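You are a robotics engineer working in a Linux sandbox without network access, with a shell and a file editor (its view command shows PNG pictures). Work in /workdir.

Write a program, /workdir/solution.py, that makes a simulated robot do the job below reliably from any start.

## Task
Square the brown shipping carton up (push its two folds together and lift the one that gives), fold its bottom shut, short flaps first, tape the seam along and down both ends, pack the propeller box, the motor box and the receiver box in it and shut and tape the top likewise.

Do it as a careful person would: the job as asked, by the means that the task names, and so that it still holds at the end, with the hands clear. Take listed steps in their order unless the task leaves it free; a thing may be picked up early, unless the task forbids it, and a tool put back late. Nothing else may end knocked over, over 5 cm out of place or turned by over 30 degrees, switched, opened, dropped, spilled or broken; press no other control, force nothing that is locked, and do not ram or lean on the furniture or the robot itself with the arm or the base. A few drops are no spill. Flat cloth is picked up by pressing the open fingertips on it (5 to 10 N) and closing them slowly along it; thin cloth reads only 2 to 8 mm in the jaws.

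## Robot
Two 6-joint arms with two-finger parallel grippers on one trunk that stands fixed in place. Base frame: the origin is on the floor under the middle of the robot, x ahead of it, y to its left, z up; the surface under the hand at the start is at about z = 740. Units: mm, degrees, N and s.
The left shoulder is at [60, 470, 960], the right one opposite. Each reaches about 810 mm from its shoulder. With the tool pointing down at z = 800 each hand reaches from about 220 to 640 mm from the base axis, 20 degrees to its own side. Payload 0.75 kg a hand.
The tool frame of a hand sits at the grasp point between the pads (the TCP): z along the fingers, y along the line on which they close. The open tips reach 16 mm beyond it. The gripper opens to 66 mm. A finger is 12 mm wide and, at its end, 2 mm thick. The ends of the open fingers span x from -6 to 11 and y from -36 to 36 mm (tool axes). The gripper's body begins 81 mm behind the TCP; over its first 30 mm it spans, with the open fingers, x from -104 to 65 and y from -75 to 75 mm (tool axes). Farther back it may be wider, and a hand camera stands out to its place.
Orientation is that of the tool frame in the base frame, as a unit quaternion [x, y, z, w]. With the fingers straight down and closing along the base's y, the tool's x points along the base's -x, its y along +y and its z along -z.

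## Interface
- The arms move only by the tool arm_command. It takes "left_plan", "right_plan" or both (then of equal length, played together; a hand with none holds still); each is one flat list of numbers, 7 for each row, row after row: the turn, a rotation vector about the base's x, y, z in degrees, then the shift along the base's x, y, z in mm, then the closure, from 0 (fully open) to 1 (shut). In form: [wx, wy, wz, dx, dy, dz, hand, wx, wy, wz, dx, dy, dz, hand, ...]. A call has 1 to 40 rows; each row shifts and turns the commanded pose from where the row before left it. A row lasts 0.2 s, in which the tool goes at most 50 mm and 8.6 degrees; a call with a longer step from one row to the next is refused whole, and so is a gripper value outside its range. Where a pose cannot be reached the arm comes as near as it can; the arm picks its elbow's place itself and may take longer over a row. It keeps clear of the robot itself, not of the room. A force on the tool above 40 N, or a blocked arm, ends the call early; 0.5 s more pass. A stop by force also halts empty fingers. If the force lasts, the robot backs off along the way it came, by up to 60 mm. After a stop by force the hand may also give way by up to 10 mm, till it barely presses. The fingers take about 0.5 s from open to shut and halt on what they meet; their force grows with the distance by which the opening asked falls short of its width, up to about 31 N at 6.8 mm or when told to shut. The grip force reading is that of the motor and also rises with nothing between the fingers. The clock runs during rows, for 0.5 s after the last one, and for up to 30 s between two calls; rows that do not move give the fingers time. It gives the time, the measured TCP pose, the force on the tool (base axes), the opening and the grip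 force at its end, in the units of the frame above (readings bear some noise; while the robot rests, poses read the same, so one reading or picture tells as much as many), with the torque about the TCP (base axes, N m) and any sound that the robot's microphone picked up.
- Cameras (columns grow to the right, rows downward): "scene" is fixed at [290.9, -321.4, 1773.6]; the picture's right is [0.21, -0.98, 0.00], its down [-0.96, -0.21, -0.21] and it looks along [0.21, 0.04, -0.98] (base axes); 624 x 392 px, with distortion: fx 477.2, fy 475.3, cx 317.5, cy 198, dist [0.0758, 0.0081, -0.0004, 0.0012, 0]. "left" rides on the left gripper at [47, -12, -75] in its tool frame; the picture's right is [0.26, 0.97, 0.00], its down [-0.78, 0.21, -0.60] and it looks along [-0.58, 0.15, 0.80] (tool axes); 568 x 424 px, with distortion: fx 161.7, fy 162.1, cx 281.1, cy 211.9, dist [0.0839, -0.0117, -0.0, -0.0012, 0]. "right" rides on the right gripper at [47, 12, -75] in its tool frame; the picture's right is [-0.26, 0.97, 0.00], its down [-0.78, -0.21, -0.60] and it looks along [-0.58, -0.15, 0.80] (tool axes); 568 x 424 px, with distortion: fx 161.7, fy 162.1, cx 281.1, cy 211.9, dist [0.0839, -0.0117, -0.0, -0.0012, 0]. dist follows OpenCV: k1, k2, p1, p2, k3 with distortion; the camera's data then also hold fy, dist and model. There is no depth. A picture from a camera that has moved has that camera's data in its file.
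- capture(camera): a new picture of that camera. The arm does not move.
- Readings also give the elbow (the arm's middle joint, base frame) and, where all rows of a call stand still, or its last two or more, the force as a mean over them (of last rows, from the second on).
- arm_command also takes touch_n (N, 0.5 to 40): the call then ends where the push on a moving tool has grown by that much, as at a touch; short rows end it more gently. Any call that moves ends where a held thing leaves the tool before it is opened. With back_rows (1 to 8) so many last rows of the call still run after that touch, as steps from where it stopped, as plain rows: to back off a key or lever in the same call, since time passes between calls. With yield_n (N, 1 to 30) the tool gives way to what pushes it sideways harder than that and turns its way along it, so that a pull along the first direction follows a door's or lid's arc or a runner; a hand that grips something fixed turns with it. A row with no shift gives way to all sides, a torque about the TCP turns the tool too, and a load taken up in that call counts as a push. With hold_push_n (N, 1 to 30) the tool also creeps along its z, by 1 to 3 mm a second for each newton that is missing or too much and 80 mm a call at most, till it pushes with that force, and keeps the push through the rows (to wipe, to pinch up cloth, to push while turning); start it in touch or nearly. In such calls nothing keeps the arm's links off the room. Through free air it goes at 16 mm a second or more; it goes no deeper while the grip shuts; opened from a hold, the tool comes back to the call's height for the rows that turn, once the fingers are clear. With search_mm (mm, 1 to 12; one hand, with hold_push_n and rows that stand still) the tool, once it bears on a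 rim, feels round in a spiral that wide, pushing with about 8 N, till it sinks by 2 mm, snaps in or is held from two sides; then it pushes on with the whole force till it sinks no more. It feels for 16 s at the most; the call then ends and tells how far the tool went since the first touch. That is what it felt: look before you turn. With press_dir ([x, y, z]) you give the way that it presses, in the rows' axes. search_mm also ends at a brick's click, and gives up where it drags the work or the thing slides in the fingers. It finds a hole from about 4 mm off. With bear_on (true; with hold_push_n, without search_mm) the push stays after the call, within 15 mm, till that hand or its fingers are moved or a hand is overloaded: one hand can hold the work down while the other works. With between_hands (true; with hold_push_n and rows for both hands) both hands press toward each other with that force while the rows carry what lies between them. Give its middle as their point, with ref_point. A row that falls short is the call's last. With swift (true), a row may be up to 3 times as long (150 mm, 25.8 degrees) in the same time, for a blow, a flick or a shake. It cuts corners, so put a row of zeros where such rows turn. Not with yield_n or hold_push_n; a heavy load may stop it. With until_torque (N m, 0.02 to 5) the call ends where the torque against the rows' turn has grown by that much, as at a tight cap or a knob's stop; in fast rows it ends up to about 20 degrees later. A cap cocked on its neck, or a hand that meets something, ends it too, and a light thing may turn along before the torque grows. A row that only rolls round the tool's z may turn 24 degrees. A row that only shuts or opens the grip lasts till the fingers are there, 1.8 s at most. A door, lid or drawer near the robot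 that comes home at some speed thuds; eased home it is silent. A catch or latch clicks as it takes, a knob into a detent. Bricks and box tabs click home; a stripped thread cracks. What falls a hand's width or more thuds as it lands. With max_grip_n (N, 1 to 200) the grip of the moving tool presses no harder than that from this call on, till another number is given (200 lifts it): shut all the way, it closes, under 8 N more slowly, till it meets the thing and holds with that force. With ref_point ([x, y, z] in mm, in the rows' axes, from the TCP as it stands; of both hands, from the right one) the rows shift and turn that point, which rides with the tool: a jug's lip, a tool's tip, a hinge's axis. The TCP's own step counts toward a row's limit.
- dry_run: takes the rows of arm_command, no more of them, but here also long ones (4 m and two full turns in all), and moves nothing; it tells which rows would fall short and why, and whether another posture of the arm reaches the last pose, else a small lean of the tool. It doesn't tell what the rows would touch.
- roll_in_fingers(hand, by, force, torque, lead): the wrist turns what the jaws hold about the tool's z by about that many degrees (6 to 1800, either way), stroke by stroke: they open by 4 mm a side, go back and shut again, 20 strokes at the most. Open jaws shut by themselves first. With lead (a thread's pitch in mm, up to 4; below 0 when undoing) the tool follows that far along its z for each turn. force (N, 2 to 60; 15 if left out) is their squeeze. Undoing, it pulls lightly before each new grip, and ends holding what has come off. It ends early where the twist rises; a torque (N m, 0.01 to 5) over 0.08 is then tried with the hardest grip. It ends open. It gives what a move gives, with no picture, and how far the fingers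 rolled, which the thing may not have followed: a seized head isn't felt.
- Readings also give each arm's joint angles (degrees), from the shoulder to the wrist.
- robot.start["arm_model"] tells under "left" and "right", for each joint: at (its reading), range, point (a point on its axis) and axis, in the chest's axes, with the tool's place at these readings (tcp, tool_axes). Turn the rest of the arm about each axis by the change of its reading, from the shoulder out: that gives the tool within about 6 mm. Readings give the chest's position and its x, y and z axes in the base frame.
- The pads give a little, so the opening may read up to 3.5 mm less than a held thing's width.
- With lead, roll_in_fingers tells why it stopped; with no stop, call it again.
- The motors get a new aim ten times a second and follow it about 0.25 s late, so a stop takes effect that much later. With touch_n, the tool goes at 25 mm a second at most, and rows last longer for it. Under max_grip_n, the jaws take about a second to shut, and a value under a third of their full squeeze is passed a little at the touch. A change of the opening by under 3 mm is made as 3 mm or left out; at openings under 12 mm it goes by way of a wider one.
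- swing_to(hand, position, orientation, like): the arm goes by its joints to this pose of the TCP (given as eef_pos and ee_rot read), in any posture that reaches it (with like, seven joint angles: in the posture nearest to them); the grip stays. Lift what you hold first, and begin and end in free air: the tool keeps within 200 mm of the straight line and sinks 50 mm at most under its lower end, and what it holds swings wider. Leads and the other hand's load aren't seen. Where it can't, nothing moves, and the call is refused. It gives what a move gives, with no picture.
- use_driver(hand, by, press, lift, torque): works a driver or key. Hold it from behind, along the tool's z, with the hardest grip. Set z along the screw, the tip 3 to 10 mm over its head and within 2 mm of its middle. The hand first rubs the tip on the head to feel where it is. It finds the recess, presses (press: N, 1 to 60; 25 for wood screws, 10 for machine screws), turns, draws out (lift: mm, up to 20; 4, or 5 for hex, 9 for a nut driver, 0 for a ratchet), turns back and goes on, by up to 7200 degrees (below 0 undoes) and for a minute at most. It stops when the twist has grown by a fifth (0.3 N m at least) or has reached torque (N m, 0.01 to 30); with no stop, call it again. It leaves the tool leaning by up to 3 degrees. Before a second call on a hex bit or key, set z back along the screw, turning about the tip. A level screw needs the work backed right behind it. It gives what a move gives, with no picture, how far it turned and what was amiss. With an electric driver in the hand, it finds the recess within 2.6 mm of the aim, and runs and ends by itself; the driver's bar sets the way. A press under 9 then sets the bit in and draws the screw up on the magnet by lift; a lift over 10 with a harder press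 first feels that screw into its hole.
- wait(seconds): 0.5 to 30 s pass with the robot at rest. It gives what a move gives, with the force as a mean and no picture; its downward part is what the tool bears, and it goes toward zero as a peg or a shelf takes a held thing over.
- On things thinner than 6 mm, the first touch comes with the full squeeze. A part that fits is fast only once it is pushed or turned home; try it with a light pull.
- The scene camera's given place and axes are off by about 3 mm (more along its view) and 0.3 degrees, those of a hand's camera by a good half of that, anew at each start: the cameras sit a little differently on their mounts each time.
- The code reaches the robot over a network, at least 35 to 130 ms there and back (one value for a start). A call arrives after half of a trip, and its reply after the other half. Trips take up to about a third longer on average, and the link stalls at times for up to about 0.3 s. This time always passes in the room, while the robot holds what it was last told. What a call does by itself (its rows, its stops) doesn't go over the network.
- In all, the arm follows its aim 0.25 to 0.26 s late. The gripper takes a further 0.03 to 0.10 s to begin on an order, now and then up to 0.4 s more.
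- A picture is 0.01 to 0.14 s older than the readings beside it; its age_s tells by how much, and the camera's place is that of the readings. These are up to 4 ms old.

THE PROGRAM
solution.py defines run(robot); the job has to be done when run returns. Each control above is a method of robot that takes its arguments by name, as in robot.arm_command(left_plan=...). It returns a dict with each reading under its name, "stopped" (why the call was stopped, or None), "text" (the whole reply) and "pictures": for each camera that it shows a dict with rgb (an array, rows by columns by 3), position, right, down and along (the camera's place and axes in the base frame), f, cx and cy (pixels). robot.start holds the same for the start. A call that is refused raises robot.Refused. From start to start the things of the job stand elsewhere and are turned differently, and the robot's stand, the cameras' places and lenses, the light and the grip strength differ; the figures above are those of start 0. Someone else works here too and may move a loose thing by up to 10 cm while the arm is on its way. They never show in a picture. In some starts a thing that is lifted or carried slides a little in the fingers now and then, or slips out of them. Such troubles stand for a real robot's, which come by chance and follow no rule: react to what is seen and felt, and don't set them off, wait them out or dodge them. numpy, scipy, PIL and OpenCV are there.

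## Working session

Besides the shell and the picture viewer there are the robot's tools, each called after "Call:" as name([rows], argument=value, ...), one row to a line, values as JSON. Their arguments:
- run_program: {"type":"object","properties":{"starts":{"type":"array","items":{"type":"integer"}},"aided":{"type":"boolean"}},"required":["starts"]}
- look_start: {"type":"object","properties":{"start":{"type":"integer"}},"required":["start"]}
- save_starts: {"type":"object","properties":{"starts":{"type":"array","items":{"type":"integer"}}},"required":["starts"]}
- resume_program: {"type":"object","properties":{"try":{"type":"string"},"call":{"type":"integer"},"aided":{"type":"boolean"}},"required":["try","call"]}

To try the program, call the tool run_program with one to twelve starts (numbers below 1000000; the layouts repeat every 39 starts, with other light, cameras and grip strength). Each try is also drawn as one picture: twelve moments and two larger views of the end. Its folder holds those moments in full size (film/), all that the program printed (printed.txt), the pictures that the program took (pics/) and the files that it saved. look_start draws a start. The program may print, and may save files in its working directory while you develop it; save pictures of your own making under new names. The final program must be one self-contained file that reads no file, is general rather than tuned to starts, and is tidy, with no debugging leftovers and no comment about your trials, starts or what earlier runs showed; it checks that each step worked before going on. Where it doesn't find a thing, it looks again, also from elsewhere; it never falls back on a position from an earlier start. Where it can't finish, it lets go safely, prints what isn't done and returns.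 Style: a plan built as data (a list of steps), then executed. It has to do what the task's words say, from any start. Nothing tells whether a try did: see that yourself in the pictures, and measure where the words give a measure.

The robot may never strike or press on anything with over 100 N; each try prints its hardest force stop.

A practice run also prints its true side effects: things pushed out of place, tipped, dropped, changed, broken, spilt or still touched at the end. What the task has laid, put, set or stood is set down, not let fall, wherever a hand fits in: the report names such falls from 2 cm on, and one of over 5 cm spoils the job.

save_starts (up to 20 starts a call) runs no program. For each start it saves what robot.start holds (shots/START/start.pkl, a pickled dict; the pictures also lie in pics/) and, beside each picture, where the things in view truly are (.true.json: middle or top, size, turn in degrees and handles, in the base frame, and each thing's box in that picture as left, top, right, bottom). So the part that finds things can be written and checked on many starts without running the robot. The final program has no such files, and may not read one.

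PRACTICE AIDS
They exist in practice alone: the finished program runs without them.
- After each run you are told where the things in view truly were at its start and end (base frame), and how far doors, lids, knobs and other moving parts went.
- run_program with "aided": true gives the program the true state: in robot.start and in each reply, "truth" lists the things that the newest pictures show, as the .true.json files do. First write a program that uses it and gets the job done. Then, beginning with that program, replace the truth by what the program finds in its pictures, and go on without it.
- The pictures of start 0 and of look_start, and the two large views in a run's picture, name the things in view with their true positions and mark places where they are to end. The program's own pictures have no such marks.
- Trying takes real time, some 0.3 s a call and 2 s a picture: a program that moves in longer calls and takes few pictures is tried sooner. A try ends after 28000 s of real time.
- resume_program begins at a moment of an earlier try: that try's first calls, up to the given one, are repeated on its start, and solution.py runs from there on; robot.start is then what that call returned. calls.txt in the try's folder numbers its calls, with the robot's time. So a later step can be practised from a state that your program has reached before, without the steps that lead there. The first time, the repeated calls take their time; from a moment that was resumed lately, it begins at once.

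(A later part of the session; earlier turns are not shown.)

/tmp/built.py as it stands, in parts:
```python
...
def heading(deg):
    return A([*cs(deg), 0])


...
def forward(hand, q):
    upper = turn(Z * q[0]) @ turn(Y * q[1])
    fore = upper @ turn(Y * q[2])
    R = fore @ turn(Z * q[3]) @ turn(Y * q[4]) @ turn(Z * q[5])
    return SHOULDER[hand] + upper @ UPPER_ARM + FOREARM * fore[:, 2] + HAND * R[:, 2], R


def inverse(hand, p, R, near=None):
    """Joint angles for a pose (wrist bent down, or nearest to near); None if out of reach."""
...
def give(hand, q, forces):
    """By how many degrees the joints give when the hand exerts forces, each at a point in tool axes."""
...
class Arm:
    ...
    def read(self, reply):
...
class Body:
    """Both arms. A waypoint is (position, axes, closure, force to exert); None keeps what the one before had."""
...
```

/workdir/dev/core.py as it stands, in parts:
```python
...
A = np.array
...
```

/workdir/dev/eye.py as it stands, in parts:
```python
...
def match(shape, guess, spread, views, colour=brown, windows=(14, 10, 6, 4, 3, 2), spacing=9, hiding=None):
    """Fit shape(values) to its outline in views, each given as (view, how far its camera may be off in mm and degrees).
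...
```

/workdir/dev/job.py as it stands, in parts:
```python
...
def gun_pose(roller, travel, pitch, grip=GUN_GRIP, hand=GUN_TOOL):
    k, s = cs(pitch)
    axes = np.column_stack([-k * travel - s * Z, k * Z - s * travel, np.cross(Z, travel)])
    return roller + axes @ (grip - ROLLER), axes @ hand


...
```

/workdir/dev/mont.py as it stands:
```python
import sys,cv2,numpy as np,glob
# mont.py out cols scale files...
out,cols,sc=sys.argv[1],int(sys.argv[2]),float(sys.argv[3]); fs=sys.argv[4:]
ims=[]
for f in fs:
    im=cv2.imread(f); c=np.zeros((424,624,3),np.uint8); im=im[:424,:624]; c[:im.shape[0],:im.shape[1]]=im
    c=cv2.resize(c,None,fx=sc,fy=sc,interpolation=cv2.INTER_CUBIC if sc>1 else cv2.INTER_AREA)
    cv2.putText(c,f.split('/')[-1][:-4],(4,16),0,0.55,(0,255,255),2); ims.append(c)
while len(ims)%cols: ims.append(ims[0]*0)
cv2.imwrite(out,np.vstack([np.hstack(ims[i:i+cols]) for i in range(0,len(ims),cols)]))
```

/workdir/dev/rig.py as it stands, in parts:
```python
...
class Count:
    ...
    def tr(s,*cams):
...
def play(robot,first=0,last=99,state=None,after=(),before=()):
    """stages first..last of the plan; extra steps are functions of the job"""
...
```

View /workdir/v/m.png

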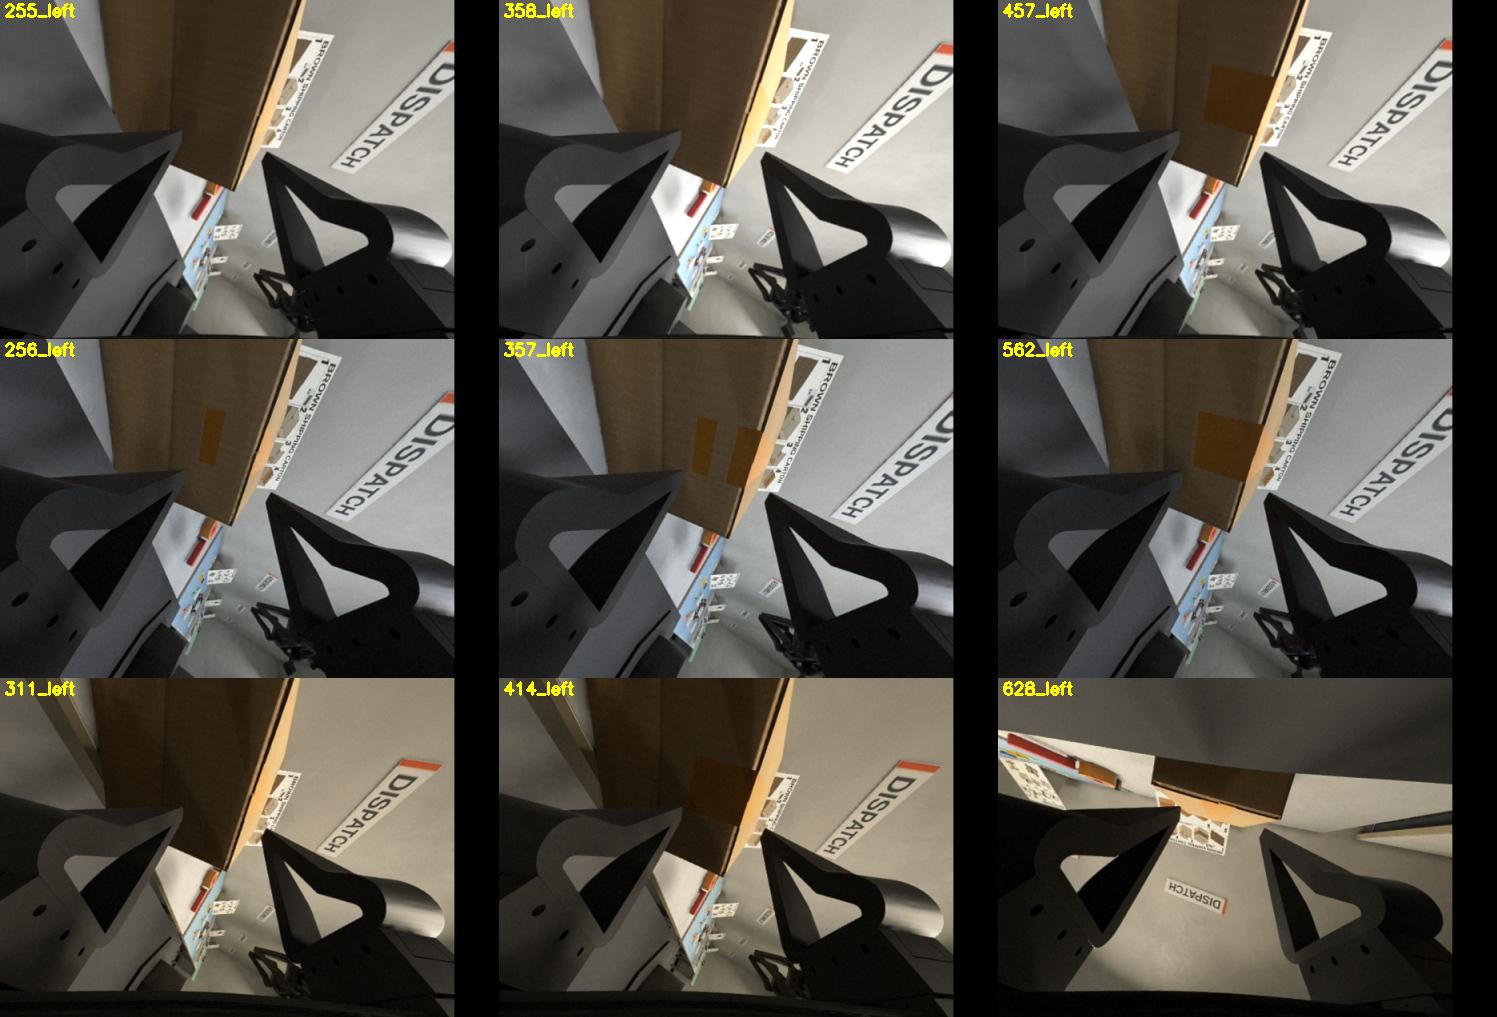

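```bash
cd /workdir; cat > dev/TE.py <<'E'
"""end of tape strokes: TE.py run stroke..."""
import sys,re
blks=open(f'/workdir/runs/{sys.argv[1]}/log.txt').read().split('== tape\n')[1:]
for k in sys.argv[2:]:
    L=blks[int(k)].split('\n==')[0].split('\n'); i=[j for j,l in enumerate(L) if l.startswith('      ro')]
    print('--',sys.argv[1],k)
    for j in i[15:]:
        m=re.match(r'\[(\d+) \S+\] (\S*) R p\[.*?\] e(\[.*?\]) r\[.*?\] F(\[.*?\])',L[j-1]); print('  ',m[1],m[2].ljust(8),'e',m[3].ljust(12),'F',m[4].ljust(12),re.sub(r' +',' ',re.sub(r'slip \[.*?\] \S+','',L[j])))
E
python3 dev/TE.py 083_start2 0 1 2 3; python3 dev/TE.py 083_start38 0 1 2;  python3 dev/TE.py 083_start1 1
```

```text
-- 083_start2 0
   193 rip      e [-5 1 3]     F [3 -6 0]      ro [99 -9 15] true [109 -9 10] psi 29 cant 1
   195          e [-4 1 7]     F [3 -7 -2]     ro [111 -6 15] true [124 -6 9] psi 29 cant -0
   197          e [2 -1 2]     F [4 -8 -4]     ro [144 4 -19] true [156 3 -24] psi 37 cant -5
   199          e [6 0 4]      F [3 -8 -5]     ro [135 -0 -0] true [146 -0 -6] psi 25 cant -1
   201          e [13 -1 3]    F [-2 1 0]      ro [125 4 -10] true [138 3 -18] psi 24 cant -1
   203          e [16 -2 3]    F [-4 1 1]      ro [128 2 -32] true [138 3 -38] psi 26 cant -1
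   205          e [15 -2 3]    F [-4 2 0]      ro [128 -0 -48] true [139 -0 -54] psi 27 cant -2
   207 snap,rip e [14 -2 1]    F [-8 10 -8]    ro [128 -1 -43] true [139 0 -49] psi 37 cant -2
   209 snap     e [13 -2 2]    F [-6 12 -6]    ro [126 -5 -39] true [138 -0 -44] psi 48 cant -2
-- 083_start2 1
   288 rip      e [-5 1 4]     F [2 -6 0]      ro [100 -2 14] true [110 -6 9] psi 30 cant 1
   290          e [-4 1 6]     F [5 -9 -3]     ro [112 -2 13] true [121 -6 10] psi 29 cant -0
   292          e [2 0 2]      F [4 -9 -6]     ro [135 3 -8] true [144 1 -11] psi 32 cant -0
   294          e [6 0 5]      F [4 -9 -5]     ro [132 -0 3] true [143 -4 -1] psi 24 cant -1
   296 rip      e [13 -2 5]    F [-3 2 -1]     ro [130 4 -11] true [138 1 -14] psi 24 cant -1
   298          e [12 0 4]     F [-5 1 -1]     ro [129 2 -30] true [138 -2 -35] psi 25 cant -1
   300          e [14 -1 4]    F [-3 2 0]      ro [124 -3 -38] true [138 -3 -52] psi 26 cant -2
   302          e [17 -1 3]    F [-6 11 -6]    ro [119 -3 -35] true [137 -5 -48] psi 38 cant -2
   304 snap     e [17 -1 4]    F [-5 12 -7]    ro [117 -3 -32] true [139 -5 -43] psi 49 cant -2
-- 083_start2 2
   388 rip      e [-7 -4 6]    F [4 -7 -2]     ro [103 -0 14] true [112 -3 10] psi 31 cant 2
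   390          e [-9 -3 10]   F [2 -7 -2]     ro [128 4 4] true [140 2 -4] psi 35 cant 2
   392          e [-1 -5 7]    F [4 -9 -4]     ro [126 -3 8] true [136 -3 4] psi 28 cant 1
   394          e [4 -4 8]     F [4 -8 -4]     ro [135 0 4] true [144 -2 -1] psi 25 cant 1
   396 rip      e [10 -5 8]    F [-2 2 0]      ro [131 1 -9] true [138 -1 -13] psi 25 cant 1
   398          e [12 -5 8]    F [-5 2 0]      ro [127 1 -28] true [138 0 -33] psi 26 cant 1
   400          e [13 -5 7]    F [-4 2 0]      ro [130 4 -42] true [138 2 -46] psi 26 cant 1
   402          e [13 -6 6]    F [-7 9 -6]     ro [129 1 -40] true [137 0 -44] psi 37 cant 0
   404 snap     e [13 -6 8]    F [-6 11 -4]    ro [132 -4 -35] true [137 -4 -38] psi 48 cant 0
-- 083_start2 3
   486 rip      e [-5 -3 7]    F [4 -7 -3]     ro [102 0 14] true [114 -4 9] psi 31 cant 1
   488          e [-7 -3 10]   F [3 -8 -6]     ro [127 4 0] true [140 -0 -5] psi 36 cant 2
   490          e [1 -4 8]     F [4 -7 -5]     ro [128 -1 10] true [140 -6 6] psi 28 cant -0
   492          e [4 -3 9]     F [5 -8 -6]     ro [135 -1 4] true [146 -8 -1] psi 25 cant 0
   494 rip      e [11 -5 10]   F [-4 1 0]      ro [129 1 -7] true [139 -6 -11] psi 24 cant -0
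   496          e [10 -4 8]    F [-5 1 0]      ro [129 -1 -24] true [140 -9 -29] psi 25 cant -1
   498 rip      e [11 -5 8]    F [-5 2 0]      ro [128 -4 -41] true [140 -9 -47] psi 26 cant -0
   500          e [10 -4 7]    F [-6 6 -9]     ro [126 -2 -34] true [140 -6 -39] psi 36 cant -1
   502 snap     e [12 -4 9]    F [-4 4 -9]     ro [126 -2 -32] true [141 -4 -36] psi 48 cant -1
-- 083_start38 0
   245 rip      e [-9 2 5]     F [4 -8 -2]     ro [105 0 14] true [114 0 9] psi 31 cant 0
   247          e [-11 3 6]    F [4 -7 -6]     ro [127 -1 3] true [141 -1 -5] psi 35 cant -1
   249          e [-3 1 4]     F [4 -9 -6]     ro [133 1 7] true [144 3 -0] psi 29 cant -1
   251          e [0 1 7]      F [4 -9 -4]     ro [141 0 3] true [149 -1 -1] psi 25 cant -1
   253          e [11 -1 7]    F [-3 1 0]      ro [130 1 -8] true [138 0 -13] psi 24 cant -2
   255          e [9 0 6]      F [-4 2 0]      ro [126 -2 -21] true [138 0 -29] psi 24 cant -2
   257          e [11 0 5]     F [-2 1 -2]     ro [129 1 -37] true [139 3 -43] psi 25 cant -1
   259          e [11 1 6]     F [-7 13 -6]    ro [126 -5 -34] true [139 -4 -41] psi 37 cant -2
   261          e [12 0 8]     F [-5 12 -5]    ro [125 -2 -31] true [138 -0 -35] psi 47 cant -2
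   263 snap     e [11 -1 9]    F [-5 13 -3]    ro [130 -2 -30] true [143 -0 -32] psi 59 cant -2
-- 083_start38 1
   344 rip      e [-9 1 5]     F [3 -8 -1]     ro [104 1 15] true [113 -0 9] psi 31 cant 1
   346          e [-11 3 5]    F [3 -7 -5]     ro [131 1 -3] true [143 0 -9] psi 37 cant -0
   348          e [-3 1 3]     F [4 -10 -6]    ro [129 -0 9] true [141 0 2] psi 28 cant -0
   350          e [0 1 4]      F [4 -8 -4]     ro [142 -0 -0] true [149 -3 -6] psi 26 cant -1
   352          e [9 0 4]      F [-2 2 0]      ro [131 0 -10] true [139 -1 -16] psi 24 cant -1
   354          e [7 0 5]      F [-5 1 -1]     ro [132 1 -25] true [139 0 -31] psi 25 cant -1
   356 rip      e [7 0 5]      F [-5 3 0]      ro [132 2 -40] true [140 1 -46] psi 25 cant -1
   358          e [7 0 3]      F [-6 12 -6]    ro [127 -4 -36] true [139 -4 -42] psi 36 cant -2
   360          e [10 -1 5]    F [-6 12 -4]    ro [128 -2 -33] true [138 -2 -37] psi 47 cant -1
   362 snap     e [9 -1 7]     F [-4 5 -10]    ro [132 -3 -33] true [142 -2 -34] psi 58 cant -1
-- 083_start38 2
   557          e [-7 3 5]     F [4 -9 2]      ro [104 3 15] true [99 1 12] psi 29 cant 1
   559 rip      e [-7 4 6]     F [3 -10 -1]    ro [116 3 15] true [110 -3 12] psi 28 cant 0
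   561          e [0 2 6]      F [3 -8 1]      ro [125 -2 14] true [120 -7 11] psi 26 cant -1
   563          e [2 2 5]      F [3 -10 -2]    ro [138 -7 -13] true [145 -6 -19] psi 30 cant -2
   565          e [12 1 3]     F [4 -9 -2]     ro [128 5 -10] true [134 5 -16] psi 24 cant -1
   567          e [11 0 4]     F [-4 1 0]      ro [128 3 -25] true [133 4 -30] psi 24 cant -1
   569          e [9 1 3]      F [0 -9 -1]     ro [130 2 -40] true [134 1 -46] psi 24 cant -1
   571          e [11 1 0]     F [-7 12 -9]    ro [127 -5 -42] true [134 -3 -47] psi 37 cant -1
   573 snap     e [11 1 3]     F [-5 13 -8]    ro [127 -3 -36] true [132 -2 -38] psi 46 cant -1
-- 083_start1 1
   290 rip      e [-6 -3 6]    F [2 -7 0]      ro [98 -2 17] true [106 1 10] psi 30 cant 1
   292          e [-5 -3 8]    F [3 -8 -4]     ro [111 -1 17] true [121 1 10] psi 29 cant -0
   294          e [-1 -3 5]    F [4 -9 -5]     ro [136 1 -6] true [150 5 -15] psi 35 cant -1
   296          e [3 -4 4]     F [3 -8 -4]     ro [135 0 1] true [147 5 -9] psi 26 cant -0
   298          e [11 -5 5]    F [-2 2 0]      ro [127 3 -9] true [138 9 -18] psi 25 cant -0
   300          e [11 -4 5]    F [-4 2 0]      ro [126 4 -25] true [139 8 -37] psi 26 cant -0
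   302          e [12 -5 6]    F [-5 1 0]      ro [131 2 -41] true [138 4 -49] psi 26 cant -1
   304          e [12 -3 4]    F [-7 9 -8]     ro [128 -7 -39] true [138 -3 -47] psi 38 cant -2
   306 snap     e [12 -4 6]    F [-6 13 -5]    ro [127 -5 -35] true [138 -2 -41] psi 48 cant -2
```

```bash
cd /workdir; awk '/^== tape/{n++} n==1' runs/083_start6/log.txt | grep -E "^      ro|^\[" | sed -n '22,60p' | sed -E 's/ R p\[[^]]*\]//; s/ r\[[^]]*\]//; s/ +/ /g' | paste - - | cut -c1-170; cat > /tmp/k.py <<'E'
import sys; sys.path.insert(0,'/workdir/dev')
from rig import *; from job import *
t=heading(160)
for top in (A([370,-100,931.]),A([370,-100,844.5])):
  for al,up,pi in ((-135,-30,85),(-50,9,42),(80,9,31),(128,-25,22)):
    p,R=gun_pose(top+al*t+up*Z,t,pi); q=inverse('right',p,R); pt=GUN_TOOL.T@(ROLLER-GUN_GRIP)
    C=[]
    for f in (t,Z,np.cross(Z,t)):
        p2,R2=forward('right',q+give('right',q,[(pt,f)])); C.append(A([t,Z,np.cross(Z,t)])@(p2+R2@pt-p-R@pt))
    print(al,q.round(),np.round(C,2).tolist())
E
python3 /tmp/k.py
```

```text
[191 329s] e[-3 -4 6] F[-3 -4 -9] w22	 ro [-85 8 14] slip [-1 -2 -6 -0 3 -1] 0.33 true [-78 5 12] psi 62 cant -0
[193 333s] L p[362 -26 946] e[2 5 -3] F[0 1 19] w66	[194 334s] rip e[-7 4 1] F[3 5 5] w22
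 ro [-78 -1 14] slip [-1 -1 -6 -0 4 -3] 0.33 true [-69 -2 10] psi 51 cant 2	[196 337s] rip e[-6 2 -1] F[2 1 6] w23
 ro [-52 -0 15] slip [-0 2 -6 -0 4 -7] 0.38 true [-43 -2 10] psi 40 cant 2	[198 339s] rip e[-6 2 -2] F[1 -5 3] w24
 ro [-19 4 17] slip [-1 1 -6 3 6 -9] 0.43 true [-9 2 11] psi 36 cant 6	[200 341s] rip e[-7 2 -1] F[2 0 6] w24
 ro [20 13 18] slip [ -2 1 -5 9 10 -11] 0.42 true [33 12 11] psi 36 cant 10	[202 342s] rip e[-7 2 -1] F[1 -2 5] w24
 ro [52 1 18] slip [ -1 1 -5 11 13 -11] 0.43 true [63 -1 11] psi 33 cant 7	[204 344s] rip e[-7 2 3] F[3 -5 2] w24
 ro [ 82 -14 18] slip [ -1 1 -5 10 12 -12] 0.40 true [ 94 -17 9] psi 31 cant 1	[206 346s] rip e[-7 3 5] F[3 -7 -1] w24
 ro [100 -9 18] slip [ -1 1 -6 9 11 -12] 0.40 true [112 -12 10] psi 30 cant -0	[208 347s] e[-4 4 11] F[3 -8 -1] w24
 ro [112 -6 18] slip [ -2 1 -5 8 11 -10] 0.37 true [126 -8 9] psi 30 cant -1	[210 349s] e[2 1 7] F[4 -9 -5] w22
 ro [125 3 13] slip [-2 1 -8 -4 15 3] 0.15 true [170 6 -32] psi 42 cant -8	[212 350s] e[6 2 8] F[4 -9 -4] w22
 ro [134 1 6] slip [-2 1 -9 -4 14 3] 0.15 true [177 5 -41] psi 40 cant -8	[214 352s] e[21 -1 7] F[0 1 0] w22
 ro [117 4 -3] slip [-2 1 -9 -4 14 3] 0.15 true [159 7 -50] psi 38 cant -9	[216 353s] e[27 -1 7] F[-1 1 0] w22
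 ro [109 2 -17] slip [-2 1 -9 -4 14 3] 0.15 true [150 4 -64] psi 38 cant -8	[218 354s] e[26 0 6] F[-1 1 0] w22
 ro [110 0 -32] slip [-2 1 -9 -4 14 3] 0.15 true [152 0 -80] psi 38 cant -9	[220 356s] e[26 -2 8] F[-3 11 -6] w22
 ro [106 -1 -26] slip [-2 1 -8 -5 15 3] 0.13 true [157 1 -66] psi 49 cant -6	[222 358s] e[25 -4 8] F[-3 11 -5] w22
 ro [105 1 -26] slip [ -1 1 -10 -4 14 3] 0.13 true [159 2 -56] psi 58 cant -4	[224 360s] e[26 -4 10] F[0 4 -8] w22
 ro [104 -3 -24] slip [ -0 1 -11 -3 13 4] 0.15 true [163 -2 -43] psi 69 cant -2	[226 361s] e[22 -5 13] F[1 9 -5] w22
 ro [111 -2 -23] slip [ -0 1 -11 -3 13 4] 0.13 true [172 -1 -32] psi 81 cant 0	[228 366s] snap e[3 0 12] F[-3 8 0] w22
[229 368s] L p[387 -2 1000] e[1 2 -9] F[2 -1 -3] w66	
-135 [ 28.  18.  68.  26.  63. -50.] [[5.43, -0.12, -2.58], [-0.09, 1.99, -1.08], [-2.55, -1.08, 3.09]]
-50 [ 74.  -4. 107. -59.  45.  17.] [[4.34, -1.24, -1.47], [-1.22, 2.78, -0.92], [-1.46, -0.95, 1.97]]
80 [101.   8. 101. -72.  70.  35.] [[3.76, -0.91, -0.61], [-0.89, 2.74, -1.2], [-0.61, -1.22, 1.75]]
128 [110.  22.  97. -77.  80.  43.] [[3.45, -0.49, -0.54], [-0.47, 2.59, -1.25], [-0.54, -1.27, 1.94]]
-135 [ 28.  19.  83.  31.  48. -59.] [[5.31, -0.4, -2.23], [-0.37, 1.95, -1.25], [-2.21, -1.25, 3.11]]
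-50 [ 74.   2. 117. -76.  39.  40.] [[4.04, -1.0, -1.41], [-0.99, 2.49, -1.21], [-1.4, -1.23, 2.25]]
80 [101.  16. 109. -77.  66.  51.] [[3.68, -0.6, -0.78], [-0.59, 2.39, -1.4], [-0.78, -1.41, 2.21]]
128 [110.  32. 101. -79.  77.  56.] [[3.5, -0.28, -0.76], [-0.27, 2.24, -1.32], [-0.76, -1.33, 2.37]]
```

```bash
cd /workdir; ls runs/083_start6/pics | grep right.png | sed -n '9,40p' | tr '\n' ' '; sed -n 1,40p dev/pics.py
```

```text
196_right.png 200_right.png 205_right.png 208_right.png 210_right.png 212_right.png 214_right.png 216_right.png 218_right.png 220_right.png 223_right.png 226_right.png 228_right.png 230_right.png 232_right.png 234_right.png 236_right.png 238_right.png 240_right.png 242_right.png 244_right.png 246_right.png 248_right.png 251_right.png 253_right.png 255_right.png 257_right.png 265_right.png 296_right.png 301_right.png 306_right.png 311_right.png import sys,json,glob; sys.path.insert(0,'/workdir/dev')
from rig import *; from job import *
def load(f):
    d=json.load(open(f[:-4]+'.json')); d['rgb']=cv2.imread(f)[:,:,::-1]; return View(d)
def calibrated(f):
    """the view of a saved picture as the program had it"""
    import os
    d=os.path.dirname(os.path.dirname(f)); job=pickle.load(open(glob.glob(d+'/0_*.pkl')[0],'rb')); v=load(f); cam=f[:-4].split('_')[-1]
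    if cam=='scene': v.shift(job.eyes.scene_error); return v
    place,axes=job.eyes.mounts[cam]; R=v.axes@axes.T; p=v.place-R@A([47,-12*SIDE[cam],-75.]); q=inverse(cam,p,R)
    p,R=forward(cam,q+job.body[cam].offset); v.place,v.axes=p+R@place,R@axes; return v
```

```bash
cd /workdir; R=runs/083_start; python3 dev/mont.py v/m.png 3 0.8 ${R}6/pics/{212,232,238,240,242,244}_right.png
```

```text
(no output)
```

View /workdir/v/m.png

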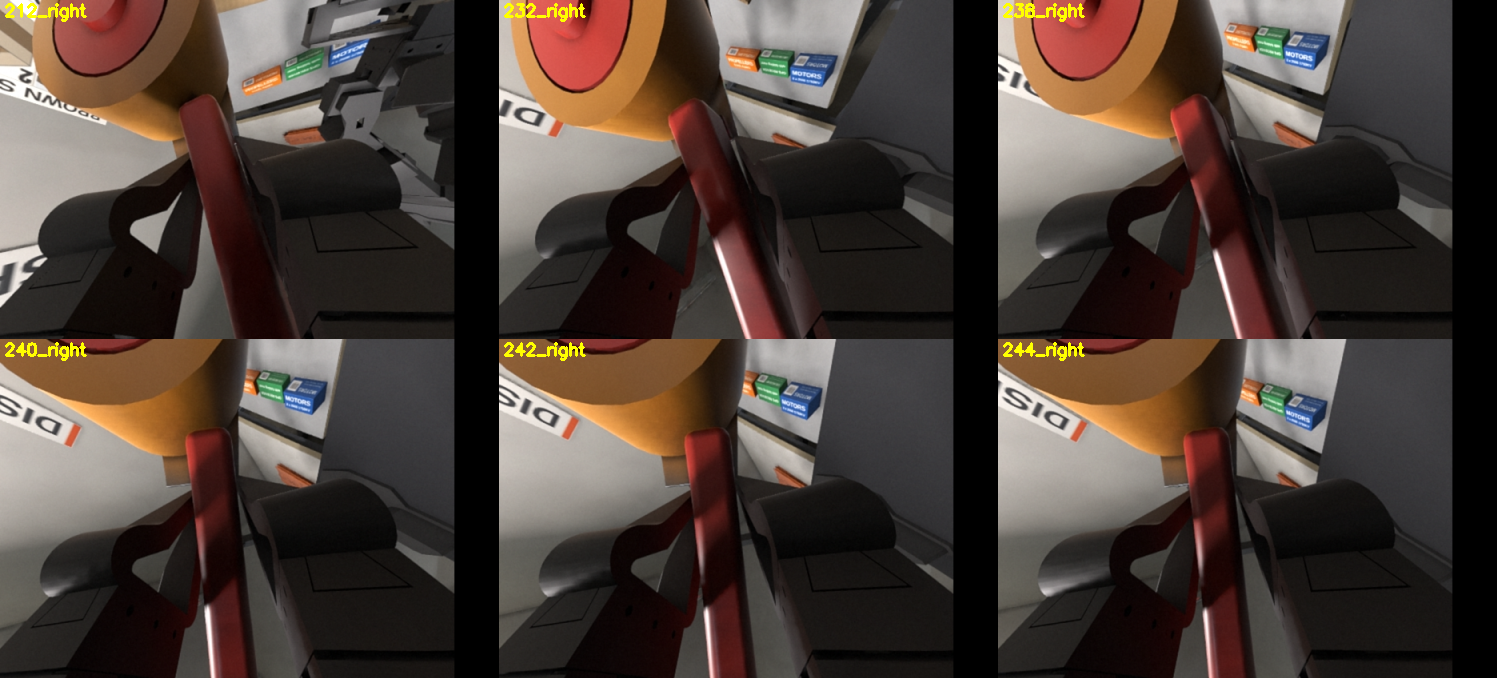

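```bash
cd /workdir; awk '/^== pull_open/{n++} n>=1' runs/083_start22/log.txt | sed -E 's/ r\[[^]]*\]//g; s/ +/ /g' | sed -n '14,75p' | cut -c1-150; grep -E "leaflet|edges|blank" runs/083_start22/log.txt | cut -c1-200
```

```text
[104 178s] L p[285 -26 1040] e[3 1 -6] F[-1 -1 -6] w34 R p[452 -159 1041] e[1 0 -3] F[-13 -8 -6] w32
[105 183s] L p[239 442 1054] e[-1 2 4] F[4 -1 5] w34 R p[239 -440 1052] e[-1 0 2] F[3 1 4] w32
== stands
 stands [ 383.5 -44.3 -128.5 64.6 -1.6 -0.9 -25.2 0.3] 0.84
#### 5 square the carton up
== push_folds
[107 188s] L p[423 186 878] e[-4 0 -6] F[-8 3 3] w24 R p[339 -272 881] e[-1 1 -3] F[2 0 3] w24
[108 189s] L p[427 185 883] e[0 -1 0] F[-3 0 -4] w24
[109 190s] L p[423 148 881] e[0 0 -2] F[-8 4 4] w24 R p[344 -237 881] e[0 0 -3] F[-4 -2 2] w24
[110 196s] L p[355 124 884] e[0 -1 0] F[8 -2 -7] w46 R p[349 -65 883] e[0 0 -1] F[-8 -8 3] w46
 truth [276.0, 39.0, 876.0] -147.0 90 BBF=-24 BW=45 LW=135 RW=135
[112 198s] L p[364 204 885] e[1 0 1] F[-8 2 3] w49 R p[340 -144 883] e[-1 0 -1] F[7 4 -5] w49
[113 199s] L p[361 238 884] e[0 0 0] F[6 -2 -5] w49 R p[344 -179 883] e[0 0 -1] F[7 4 -6] w49
 pushed [ 354.6 30.2 -132.3 90.6 1. -0.6 -25.1 0.4]
[115 204s] L p[238 440 1053] e[-2 0 3] F[1 0 -6] w49
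[116 209s] R p[238 -441 1053] e[-2 -1 3] F[0 0 -4] w49
== square
 carton [ 354.6 30.2 -132.3 90.6 0.9 -0.5 -25.2 0.5] 0.82
#### 6 fold the bottom's short flaps
== resquare
== slide short flaps
== fold_short
[118 212s] L p[460 142 1031] e[-1 -1 -9] F[-14 9 -7] w66
[119 215s] R p[258 -82 1039] e[1 0 -4] F[-3 -7 -3] w66
[120 216s] L p[464 143 1003] e[3 0 -4] F[18 -11 4] w66 R p[257 -82 1009] e[0 0 -2] F[2 1 4] w66
[121 217s] L p[462 144 1005] e[1 1 -3] F[19 -11 4] w66
[122 218s] L p[462 144 1008] e[1 1 1] F[-1 1 -4] w66
[123 219s] L p[452 131 1011] e[1 0 0] F[15 -9 3] w66 R p[266 -70 1012] e[-1 0 -2] F[-4 -8 -3] w66
[124 220s] L p[439 116 1010] e[2 0 -1] F[11 -7 2] w66 R p[280 -55 1011] e[-1 0 -3] F[-4 -9 -2] w66
[125 222s] L p[419 95 1001] e[-6 -7 -3] F[15 -11 3] w66 R p[294 -42 1003] e[0 -1 -4] F[-4 -9 -1] w66
[126 223s] L p[411 88 991] e[-2 -2 -1] F[14 -8 4] w66 R p[306 -31 991] e[2 -2 -4] F[-5 -10 1] w66
[127 224s] L p[409 83 966] e[4 2 -3] F[10 -6 6] w66 R p[316 -22 968] e[4 -2 -4] F[-4 -9 3] w66
[128 231s] L p[441 104 919] e[19 5 27] F[3 -2 22] w66 R p[302 -34 902] e[5 4 10] F[-1 -7 12] w66
 truth [331.0, 46.0, 876.0] -64.0 92 BBF=-125 BTF=15 RTF=-11 BW=145 LW=35 RW=35
[130 234s] L p[405 81 1029] e[1 1 5] F[-12 10 -6] w66 R p[313 -17 1023] e[-1 1 -4] F[0 -1 -5] w66
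== short_flaps_down
[131 239s] L p[239 440 1059] e[-1 0 9] F[3 -1 5] w66
[132 242s] R p[239 -440 1052] e[-1 0 2] F[4 1 3] w66
 carton [355.4 -65.5 -55.5 57.1 50. 0. -48.3 1. ] 0.79
fold the bottom's short flaps: it did not work
== resquare
fold the bottom's short flaps: the right hand cannot reach [ 561. -189. 884.]
[134 245s] L p[238 441 1057] e[0 0 0] F[2 -1 3] w66
[135 247s] L p[235 441 1130] e[2 0 -2] F[-3 0 -7] w66
[136 248s] R p[236 -441 1051] e[-1 0 0] F[4 2 2] w66
[137 251s] R p[232 -440 1123] e[0 0 -2] F[-2 -1 -7] w66
[138 252s] L p[240 441 1052] e[0 1 2] F[4 0 4] w66
[139 253s] R p[240 -440 1051] e[0 0 1] F[3 1 4] w66
== short_flaps_down
 carton [355.4 -65.6 -55.3 57. 50.1 0.1 -52.2 0.9] 0.77
== resquare
fold the bottom's short flaps: the right hand cannot reach [ 562. -189. 884.]
[141 254s] L p[240 441 1050] e[0 0 0] F[4 -2 5] w66
[142 257s] L p[237 441 1122] e[1 0 -3] F[-3 0 -6] w66
[143 258s] R p[239 -440 1050] e[0 0 0] F[3 1 3] w66
[144 260s] R p[236 -440 1122] e[1 0 -3] F[-2 -1 -5] w66
[145 261s] L p[240 440 1050] e[0 0 0] F[5 -2 4] w66
[146 263s] R p[240 -440 1050] e[0 0 0] F[4 2 5] w66
== short_flaps_down
 carton [355.3 -65.6 -55.3 56.9 50.2 0. -54.2 0.9] 0.78
== resquare
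fold the bottom's short flaps: the right hand cannot reach [ 562. -189. 884.]
   blank [ 339.1  -68.8 -101.6] [336.0, -79.0, 742.0] -102.0
   edges [196. 192. 196.] [400. 400. 400.] leaflet [ 506. -148.  -87.]
   blank [ 335.3  -70.7 -101.3] [336.0, -79.0, 742.0] -102.0
   leaflet [ 547.9 -145.8  -87. ] [ 550. -140.  -87.] {'name': 'leaflet', 'centre': [650.0, -149.0, 873.0], 'size': [420.0, 193.0, 265.0], 'yaw': -88.0, 'tilt': 0, 'foot_top_z': [740.0, 1005.0]}
== place_blank
   blank [ 335.3  -70.8 -101.4] [336.0, -79.0, 742.0] -102.0
   blank [412.9  33.  -87.6] [414.0, 24.0, 742.0] -88.0
```

View /workdir/runs/083_start22/film.png

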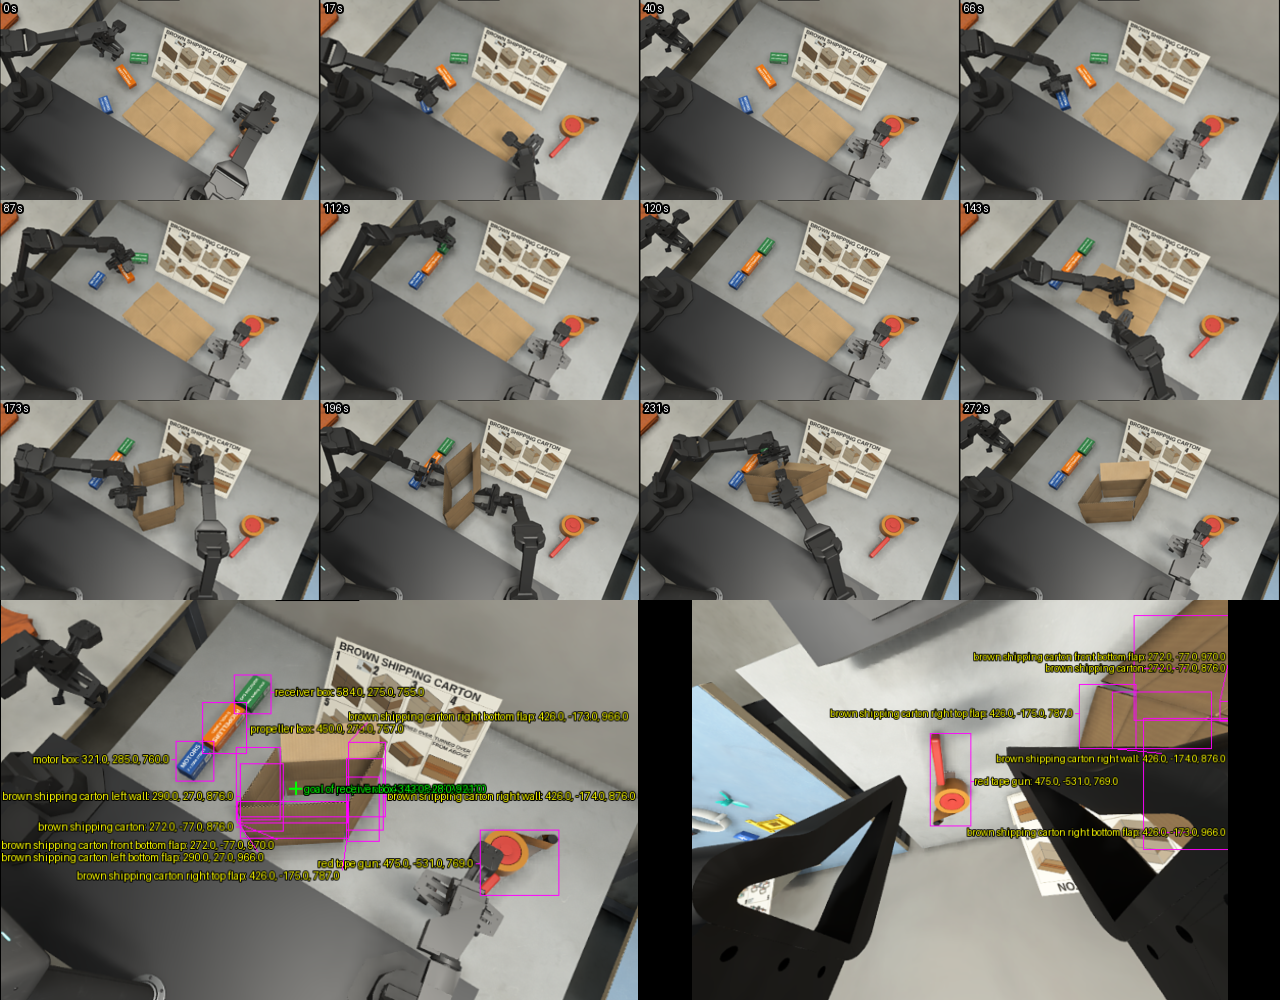

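```bash
cd /workdir; ls runs/083_start22/*.pkl; grep -E "bundle" runs/083_start*/log.txt | cut -c10-190; for s in 0 1 2 36 38 4 6 7 8 22; do echo "-- $s $(grep -m3 '  blank' runs/083_start$s/log.txt | tail -1)"; awk '/^== fold_short/{n++} n==1' runs/083_start$s/log.txt | grep -E "L p.*R p|truth" | sed -n 2,8p | sed -E 's/ [rp]\[[^]]*\]//g; s/ F\[[^]]*\] w66//g; s/^\[[^]]*\]//; s/ +/ /g' | tr '\n' '|' | cut -c1-260; echo; done
```

```text
runs/083_start22/0_18.pkl
runs/083_start22/1_24.pkl
runs/083_start22/2_31.pkl
runs/083_start22/3_70.pkl
runs/083_start22/4_106.pkl
runs/083_start22/5_117.pkl
start0/log.txt:   bundle [ 0.3 -0.5  0.2 -2.9 -1.9 -3.2 -0.7  0.  -0.2 -0.3  2.  -1.7  0.9 -0.4 -3.8 -0.  -0.1 -0.2  2.5 -0.8 -0.3] 0.35309628475596194 11
start1/log.txt:   bundle [ 1.  -0.4  0.  -2.5 -2.  -0.5 -0.8 -0.  -0.4  1.4 -2.1 -3.7  0.1  0.4  2.6 -0.  -0.1 -0.1  2.3 -0.7 -0.2] 0.41925179445360733 11
start2/log.txt:   bundle [ 0.8  0.1  0.  -1.   1.9  1.  -1.1  0.  -0.1  1.6  1.8 -4.9 -1.2  0.1 -1.8  0.1  0.2 -0.1 -6.1  3.4 -0.1] 0.4385718783324969 11
start22/log.txt:   bundle [-0.2  0.2  0.1  4.7  3.7  1.8 -0.8 -0.2 -0.5  5.6  0.8  0.4 -0.9 -0.2  1.1 -0.1  0.1  0.2 -3.5 -2.   0.4] 0.5289664496917126 11
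start36/log.txt:   bundle [ 0.9 -0.5 -0.1 -3.6 -2.7  0.2  0.4  0.   0.2 -2.2 -2.8  0.4  2.  -2.   1.2 -0.3 -0.5 -0.3 15.5 -9.4 -0.2] 0.4436900085325698 11
start38/log.txt:   bundle [ 1.3 -0.3 -0.4 -2.4  1.5 -2.7  0.3 -0.  -0.2  0.1 -2.2 -2.4  0.6 -0.2 -1.   0.1 -0.2  0.2  5.3  2.6  0.4] 0.3145352463600876 11
start4/log.txt:   bundle [ 0.9 -0.1  0.1 -2.   0.2 -1.3 -0.3 -0.1 -0.2  0.3 -0.2  0.7  2.5  0.   0.3 -0.1 -0.5  0.2  9.8 -0.6  0.2] 0.3144151293413324 11
start6/log.txt:   bundle [-0.2 -0.1  0.1  1.  -0.1 -0.4 -0.9 -0.2 -0.3  2.3  0.1 -2.8  0.3  0.7  0.1  0.1 -0.1  0.1  4.1  4.   0.1] 0.30750416423908283 11
start7/log.txt:   bundle [ 0.1 -0.2  0.1 -0.9 -1.2  0.9  0.4  0.1 -0.3 -1.3 -0.   0.5  1.  -0.8 -2.1  0.  -0.2 -0.1  4.1 -1.3 -0.2] 0.27043591444029225 11
start8/log.txt:   bundle [ 0.3  0.2 -0.3 -0.3  0.8  1.  -0.6  0.1 -0.2  0.6  0.7 -2.3 -1.7  0.1 -0.2  0.1  0.2  0.  -6.   1.3  0. ] 0.3572537069931224 11
-- 0    blank [ 497.1 -250.6  -82.8] [500.0, -244.0, 742.0] -83.0
 L e[2 1 1] R e[-1 0 -1]| L e[5 4 1] R e[-3 0 -2]| L e[5 4 1] R e[-3 -1 -3]| L e[3 2 0] R e[-1 1 -4]| L e[1 -1 5] R e[0 2 -1]| L e[4 2 5] R e[-2 1 -2]| truth [305.0, 111.0, 876.0] -132.0 90 BBF=-22 LBF=157 RBF=160 BW=90 LW=90 RW=90|

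-- 1    blank [ 383.5 -169.1 -100.3] [374.0, -168.0, 742.0] -101.0
 L e[2 0 -8] R e[-2 -1 -3]| L e[7 3 -8] R e[-4 0 -6]| L e[7 5 -7] R e[-3 1 -7]| L e[7 5 -5] R e[-2 1 -6]| L e[3 2 -5] R e[-2 2 -3]| L e[1 0 -2] R e[-3 0 -4]| truth [277.0, 86.0, 877.0] -131.0 90 BBF=-23 LBF=158 RBF=163 BW=91 LW=89|

-- 2    blank [ 255.2 -120.5  -90.5] [258.0, -121.0, 742.0] -90.0
 L e[1 -1 -7] R e[-1 1 -2]| L e[5 4 -6] R e[-3 1 -3]| L e[6 5 -8] R e[-3 2 -4]| L e[4 4 -7] R e[-3 2 -4]| L e[2 2 -5] R e[-1 2 -2]| L e[2 1 -1] R e[-3 1 -3]| truth [291.0, 89.0, 876.0] -132.0 90 BBF=-24 RBF=160 BW=91 LW=89 RW=89|

-- 36    blank [ 508.4 -179.2  -95.4] [498.0, -176.0, 742.0] -95.0
 L e[-1 0 -2] R e[1 0 -4]| L e[-1 -1 -3] R e[0 -1 2]| L e[3 4 -4] R e[-2 -1 -1]| L e[2 5 -6] R e[-3 -2 -4]| L e[4 4 -4] R e[-1 0 -4]| L e[2 1 -1] R e[1 1 -1]| L e[3 0 3] R e[-1 0 -1]|

-- 38    blank [ 497.5 -282.2 -111.5] [491.0, -285.0, 742.0] -112.0
 L e[-1 0 -1] R e[3 -1 -1]| L e[-1 0 -3] R e[-2 0 -2]| L e[4 5 -2] R e[-4 2 -4]| L e[4 6 -2] R e[-4 1 -7]| L e[2 3 -3] R e[-3 2 -6]| L e[0 1 -2] R e[-2 3 -2]| L e[3 2 4] R e[-3 1 -4]|

-- 4    blank [ 361.1 -122.5  -87.3] [358.0, -122.0, 742.0] -87.0
 L e[2 0 -3] R e[0 -2 -3]| L e[-1 0 -1] R e[-1 -1 -1]| L e[2 4 -1] R e[-3 -1 -3]| L e[3 5 -2] R e[-3 0 -4]| L e[2 3 -1] R e[-2 0 -3]| L e[-1 0 1] R e[-1 1 -2]| L e[3 2 3] R e[-2 0 -2]|

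-- 6    blank [ 495.9 -147.9 -123.2] [493.0, -150.0, 742.0] -123.0
 L e[1 0 1] R e[-1 0 0]| L e[4 5 1] R e[-5 1 -2]| L e[5 5 0] R e[-5 2 -4]| L e[2 2 0] R e[-4 3 -4]| L e[0 -1 4] R e[-4 3 -1]| L e[6 3 5] R e[-3 0 -2]| truth [288.0, 88.0, 876.0] -131.0 90 BBF=-24 LBF=159 RBF=162 BW=91 LW=89 RW=89|

-- 7    blank [361.  -88.2 -89.4] [358.0, -87.0, 742.0] -90.0
 L e[2 0 1] R e[1 0 1]| L e[0 -1 1] R e[-1 0 -2]| L e[4 3 0] R e[-4 0 -4]| L e[5 5 0] R e[-4 0 -4]| L e[3 3 0] R e[-4 1 -4]| L e[-2 0 0] R e[-2 2 -3]| L e[3 3 4] R e[-3 -1 -4]|

-- 8    blank [373.6 -99.8 -83. ] [373.0, -100.0, 742.0] -83.0
 L e[0 0 -1] R e[0 -1 -3]| L e[1 1 0] R e[-1 0 0]| L e[4 5 0] R e[-4 0 -3]| L e[4 4 -1] R e[-3 1 -3]| L e[3 3 0] R e[-3 2 -3]| L e[-2 -1 1] R e[-1 2 -2]| L e[4 4 4] R e[-2 0 -3]|

-- 22    blank [ 335.3  -70.8 -101.4] [336.0, -79.0, 742.0] -102.0
 L e[1 0 0] R e[-1 0 -2]| L e[2 0 -1] R e[-1 0 -3]| L e[-6 -7 -3] R e[0 -1 -4]| L e[-2 -2 -1] R e[2 -2 -4]| L e[4 2 -3] R e[4 -2 -4]| L e[19 5 27] R e[5 4 10]| truth [331.0, 46.0, 876.0] -64.0 92 BBF=-125 BTF=15 RTF=-11 BW=145 LW=35 RW=35|
```

```bash
cd /workdir; cat > solution.py <<'E'
import sys; sys.path.insert(0,'/workdir/dev')
from rig import *
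def run(robot):
    mv=Body.move; n=[0]
    def move(s,*a,**k):
        mv(s,*a,**k)
        if 'left' in k and 'right' in k and n[0]<5: n[0]+=1; s.robot.tr('left','right','scene')
    Body.move=move
    import job; job.TRIES=1
    play(robot,6,6,state='083_start22/5_117.pkl')
E
```

```text
(no output)
```

Call:
resume_program(try="083_start22", call=117, aided=true)

```text
start 22: the program ran to its end; ended at 243 s after 30 calls; force stops 0; side effects: none; picture: runs/084_start22/film.png
truly, at the start (base frame, mm): brown shipping carton middle [336.0, -79.0, 742.0], turned -102.0 degrees; propeller box middle [423.0, 168.0, 757.0], turned 67.0 degrees; brown shipping carton inside top [292.0, -70.0, 828.0], turned -102.0 degrees; motor box middle [226.0, 160.0, 760.0], turned -127.0 degrees; receiver box middle [558.0, 172.0, 755.0], turned -63.0 degrees; red tape gun middle [475.0, -531.0, 769.0], turned -15.0 degrees; brown shipping carton right top flap middle [383.0, -298.0, 745.0], turned to -0.0 degrees (shut 90.0, open 0.0); brown shipping carton back top flap middle [394.0, -264.0, 752.0], turned to 0.0 degrees (shut 90.0, open 0.0); brown shipping carton right wall middle [295.0, -280.0, 745.0], turned to 2.0 degrees (shut 90.0, open 0.0); brown shipping carton back wall middle [302.0, -245.0, 752.0], turned to 178.0 degrees (shut 90.0, open 0.0); brown shipping carton left wall middle [343.0, -45.0, 749.0], turned to 2.0 degrees (shut 90.0, open 0.0); brown shipping carton left bottom flap middle [255.0, -27.0, 749.0], turned to 0.0 degrees (shut 90.0, open 0.0); brown shipping carton left top flap middle [431.0, -63.0, 749.0], turned to 0.0 degrees (shut 90.0, open 0.0); brown shipping carton front bottom flap middle [244.0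, -60.0, 742.0], turned to 0.0 degrees (shut 90.0, open 0.0); brown shipping carton back bottom flap middle [210.0, -227.0, 752.0], turned to 0.0 degrees (shut 90.0, open 0.0); brown shipping carton front top flap middle [428.0, -98.0, 742.0], turned to 0.0 degrees (shut 90.0, open 0.0)
truly, at the end (base frame, mm): brown shipping carton middle [297.0, 79.0, 876.0], turned -130.0 degrees; propeller box middle [450.0, 279.0, 757.0], turned 180.0 degrees; brown shipping carton inside top [363.0, 23.0, 921.0], turned -130.0 degrees; motor box middle [321.0, 285.0, 760.0], turned 1.0 degrees; receiver box middle [584.0, 275.0, 755.0], turned 0.0 degrees; brown shipping carton front bottom flap middle [296.0, 80.0, 970.0], turned to -0.7 degrees (shut 90.0, open 0.0); red tape gun middle [475.0, -531.0, 769.0], turned -15.0 degrees; brown shipping carton left bottom flap middle [411.0, 82.0, 914.0], turned to 102.0 degrees (shut 90.0, open 0.0); brown shipping carton left wall middle [440.0, 113.0, 876.0], turned to 87.7 degrees (shut 90.0, open 0.0); brown shipping carton right wall middle [282.0, -72.0, 876.0], turned to 87.7 degrees (shut 90.0, open 0.0); brown shipping carton right bottom flap middle [310.0, -41.0, 914.0], turned to 102.4 degrees (shut 90.0, open 0.0); brown shipping carton front top flap middle [297.0, 79.0, 783.0], turned to 0.2 degrees (shut 90.0, open 0.0)
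truly, parts that move: brown shipping carton right top flap turns from 90 (shut) to 0 (open) degrees: -0 at the start, -0 to 1.3 on the way, 0.8 at the end; brown shipping carton back top flap turns from 90 (shut) to 0 (open) degrees: 0 at the start, -1.8 to 2.3 on the way, 1.3 at the end; brown shipping carton right wall turns from 90 (shut) to 0 (open) degrees: 2 at the start, 2 to 135 on the way, 87.7 at the end; brown shipping carton back wall turns from 90 (shut) to 0 (open) degrees: 178 at the start, 45 to 178 on the way, 92.3 at the end; brown shipping carton left wall turns from 90 (shut) to 0 (open) degrees: 2 at the start, 2 to 135 on the way, 87.7 at the end; brown shipping carton left bottom flap turns from 90 (shut) to 0 (open) degrees: 0 at the start, -0.3 to 156.5 on the way, 102 at the end; brown shipping carton left top flap turns from 90 (shut) to 0 (open) degrees: 0 at the start, -1.3 to 0 on the way, -1.1 at the end; brown shipping carton front bottom flap turns from 90 (shut) to 0 (open) degrees: 0 at the start, -7.9 to 0.2 on the way, -0.7 at the end
```

```bash
cd /workdir; sed -E 's/ r\[[^]]*\]//g; s/ +/ /g' runs/084_start22/log.txt | cut -c1-140 | sed -n 5,24p; ls runs/084_start22/pics | grep png | tr '\n' ' '
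```

```text
[118 212s] L p[460 141 1033] e[-1 -2 -7] F[-16 9 -6] w66
[119 215s] R p[257 -83 1039] e[0 -1 -3] F[-3 -7 -3] w66
[120 216s] L p[464 143 1002] e[3 0 -6] F[10 -7 0] w66 R p[258 -82 1009] e[1 0 -1] F[0 1 4] w66
 truth [292.0, 77.0, 876.0] -132.0 90 BBF=-24 BW=89 LW=91 RW=91
[124 218s] L p[461 144 1006] e[-1 1 -1] F[18 -11 4] w66
[125 219s] L p[451 132 1010] e[0 1 -1] F[15 -9 2] w66 R p[266 -71 1013] e[-1 -1 -1] F[-3 -8 -2] w66
 truth [294.0, 80.0, 876.0] -132.0 90 BBF=-24 BW=91 LW=89 RW=89
[129 220s] L p[441 122 1010] e[4 6 -1] F[13 -6 2] w66 R p[277 -55 1011] e[-4 0 -3] F[-6 -10 -3] w66
 truth [297.0, 79.0, 876.0] -131.0 90 BBF=-24 LBF=12 RBF=14 BW=92 LW=88 RW=88
[133 222s] L p[429 107 1003] e[4 5 -2] F[18 -7 5] w66 R p[290 -40 1004] e[-3 1 -3] F[-7 -11 -1] w66
 truth [297.0, 80.0, 876.0] -131.0 90 BBF=-24 LBF=27 RBF=30 BW=92 LW=88 RW=88
[137 223s] L p[417 94 991] e[3 4 -1] F[18 -9 6] w66 R p[302 -28 991] e[-3 1 -4] F[-5 -9 1] w66
 truth [297.0, 80.0, 876.0] -131.0 90 BBF=-24 LBF=43 RBF=45 BW=92 LW=88 RW=88
[141 225s] L p[403 82 965] e[-2 0 -4] F[-2 2 1] w66 R p[312 -18 969] e[-1 2 -3] F[-4 -8 3] w66
[142 232s] L p[425 103 895] e[4 4 4] F[-1 -2 5] w66 R p[295 -37 889] e[-2 1 -3] F[-2 -5 0] w66
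 truth [297.0, 79.0, 876.0] -130.0 90 BBF=-24 LBF=156 RBF=157 BW=92 LW=88 RW=88
[144 235s] L p[403 81 1029] e[0 1 5] F[-13 10 -6] w66 R p[313 -17 1022] e[-1 1 -4] F[1 0 -6] w66
== short_flaps_down
[145 239s] L p[237 440 1057] e[-3 0 7] F[4 -1 4] w66
[146 243s] R p[238 -439 1052] e[-2 1 2] F[4 2 3] w66
145_scene.png 149_left.png 150_right.png 151_scene.png 154_left.png 155_right.png 156_scene.png 158_left.png 159_right.png 160_scene.png 162_left.png 163_right.png 164_scene.png 166_left.png 167_right.png 168_scene.png 171_scene.png 175_scene.png 
```

```bash
cd /workdir; R=runs/084_start; python3 dev/mont.py v/m.png 3 0.8 ${R}22/pics/{149_left,150_right,151_scene,158_left,159_right,160_scene}.png; ls runs/083_start22/film; grep -n "" runs/083_start22/calls.txt | sed -n 117,131p | cut -c1-150
```

```text
00_0s.png
01_17s.png
02_40s.png
03_66s.png
04_87s.png
05_112s.png
06_120s.png
07_143s.png
08_173s.png
09_196s.png
10_231s.png
11_272s.png
117:117 208.7 s capture
118:118 211.9 s arm_command
119:119 215.2 s arm_command
120:120 216.2 s arm_command
121:121 217.2 s arm_command
122:122 217.9 s arm_command
123:123 219.1 s arm_command
124:124 220.3 s arm_command
125:125 221.5 s arm_command
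126:126 222.7 s arm_command
127:127 224.0 s arm_command
128:128 231.2 s arm_command
129:129 231.2 s capture
130:130 234.4 s arm_command
131:131 238.7 s arm_command
```

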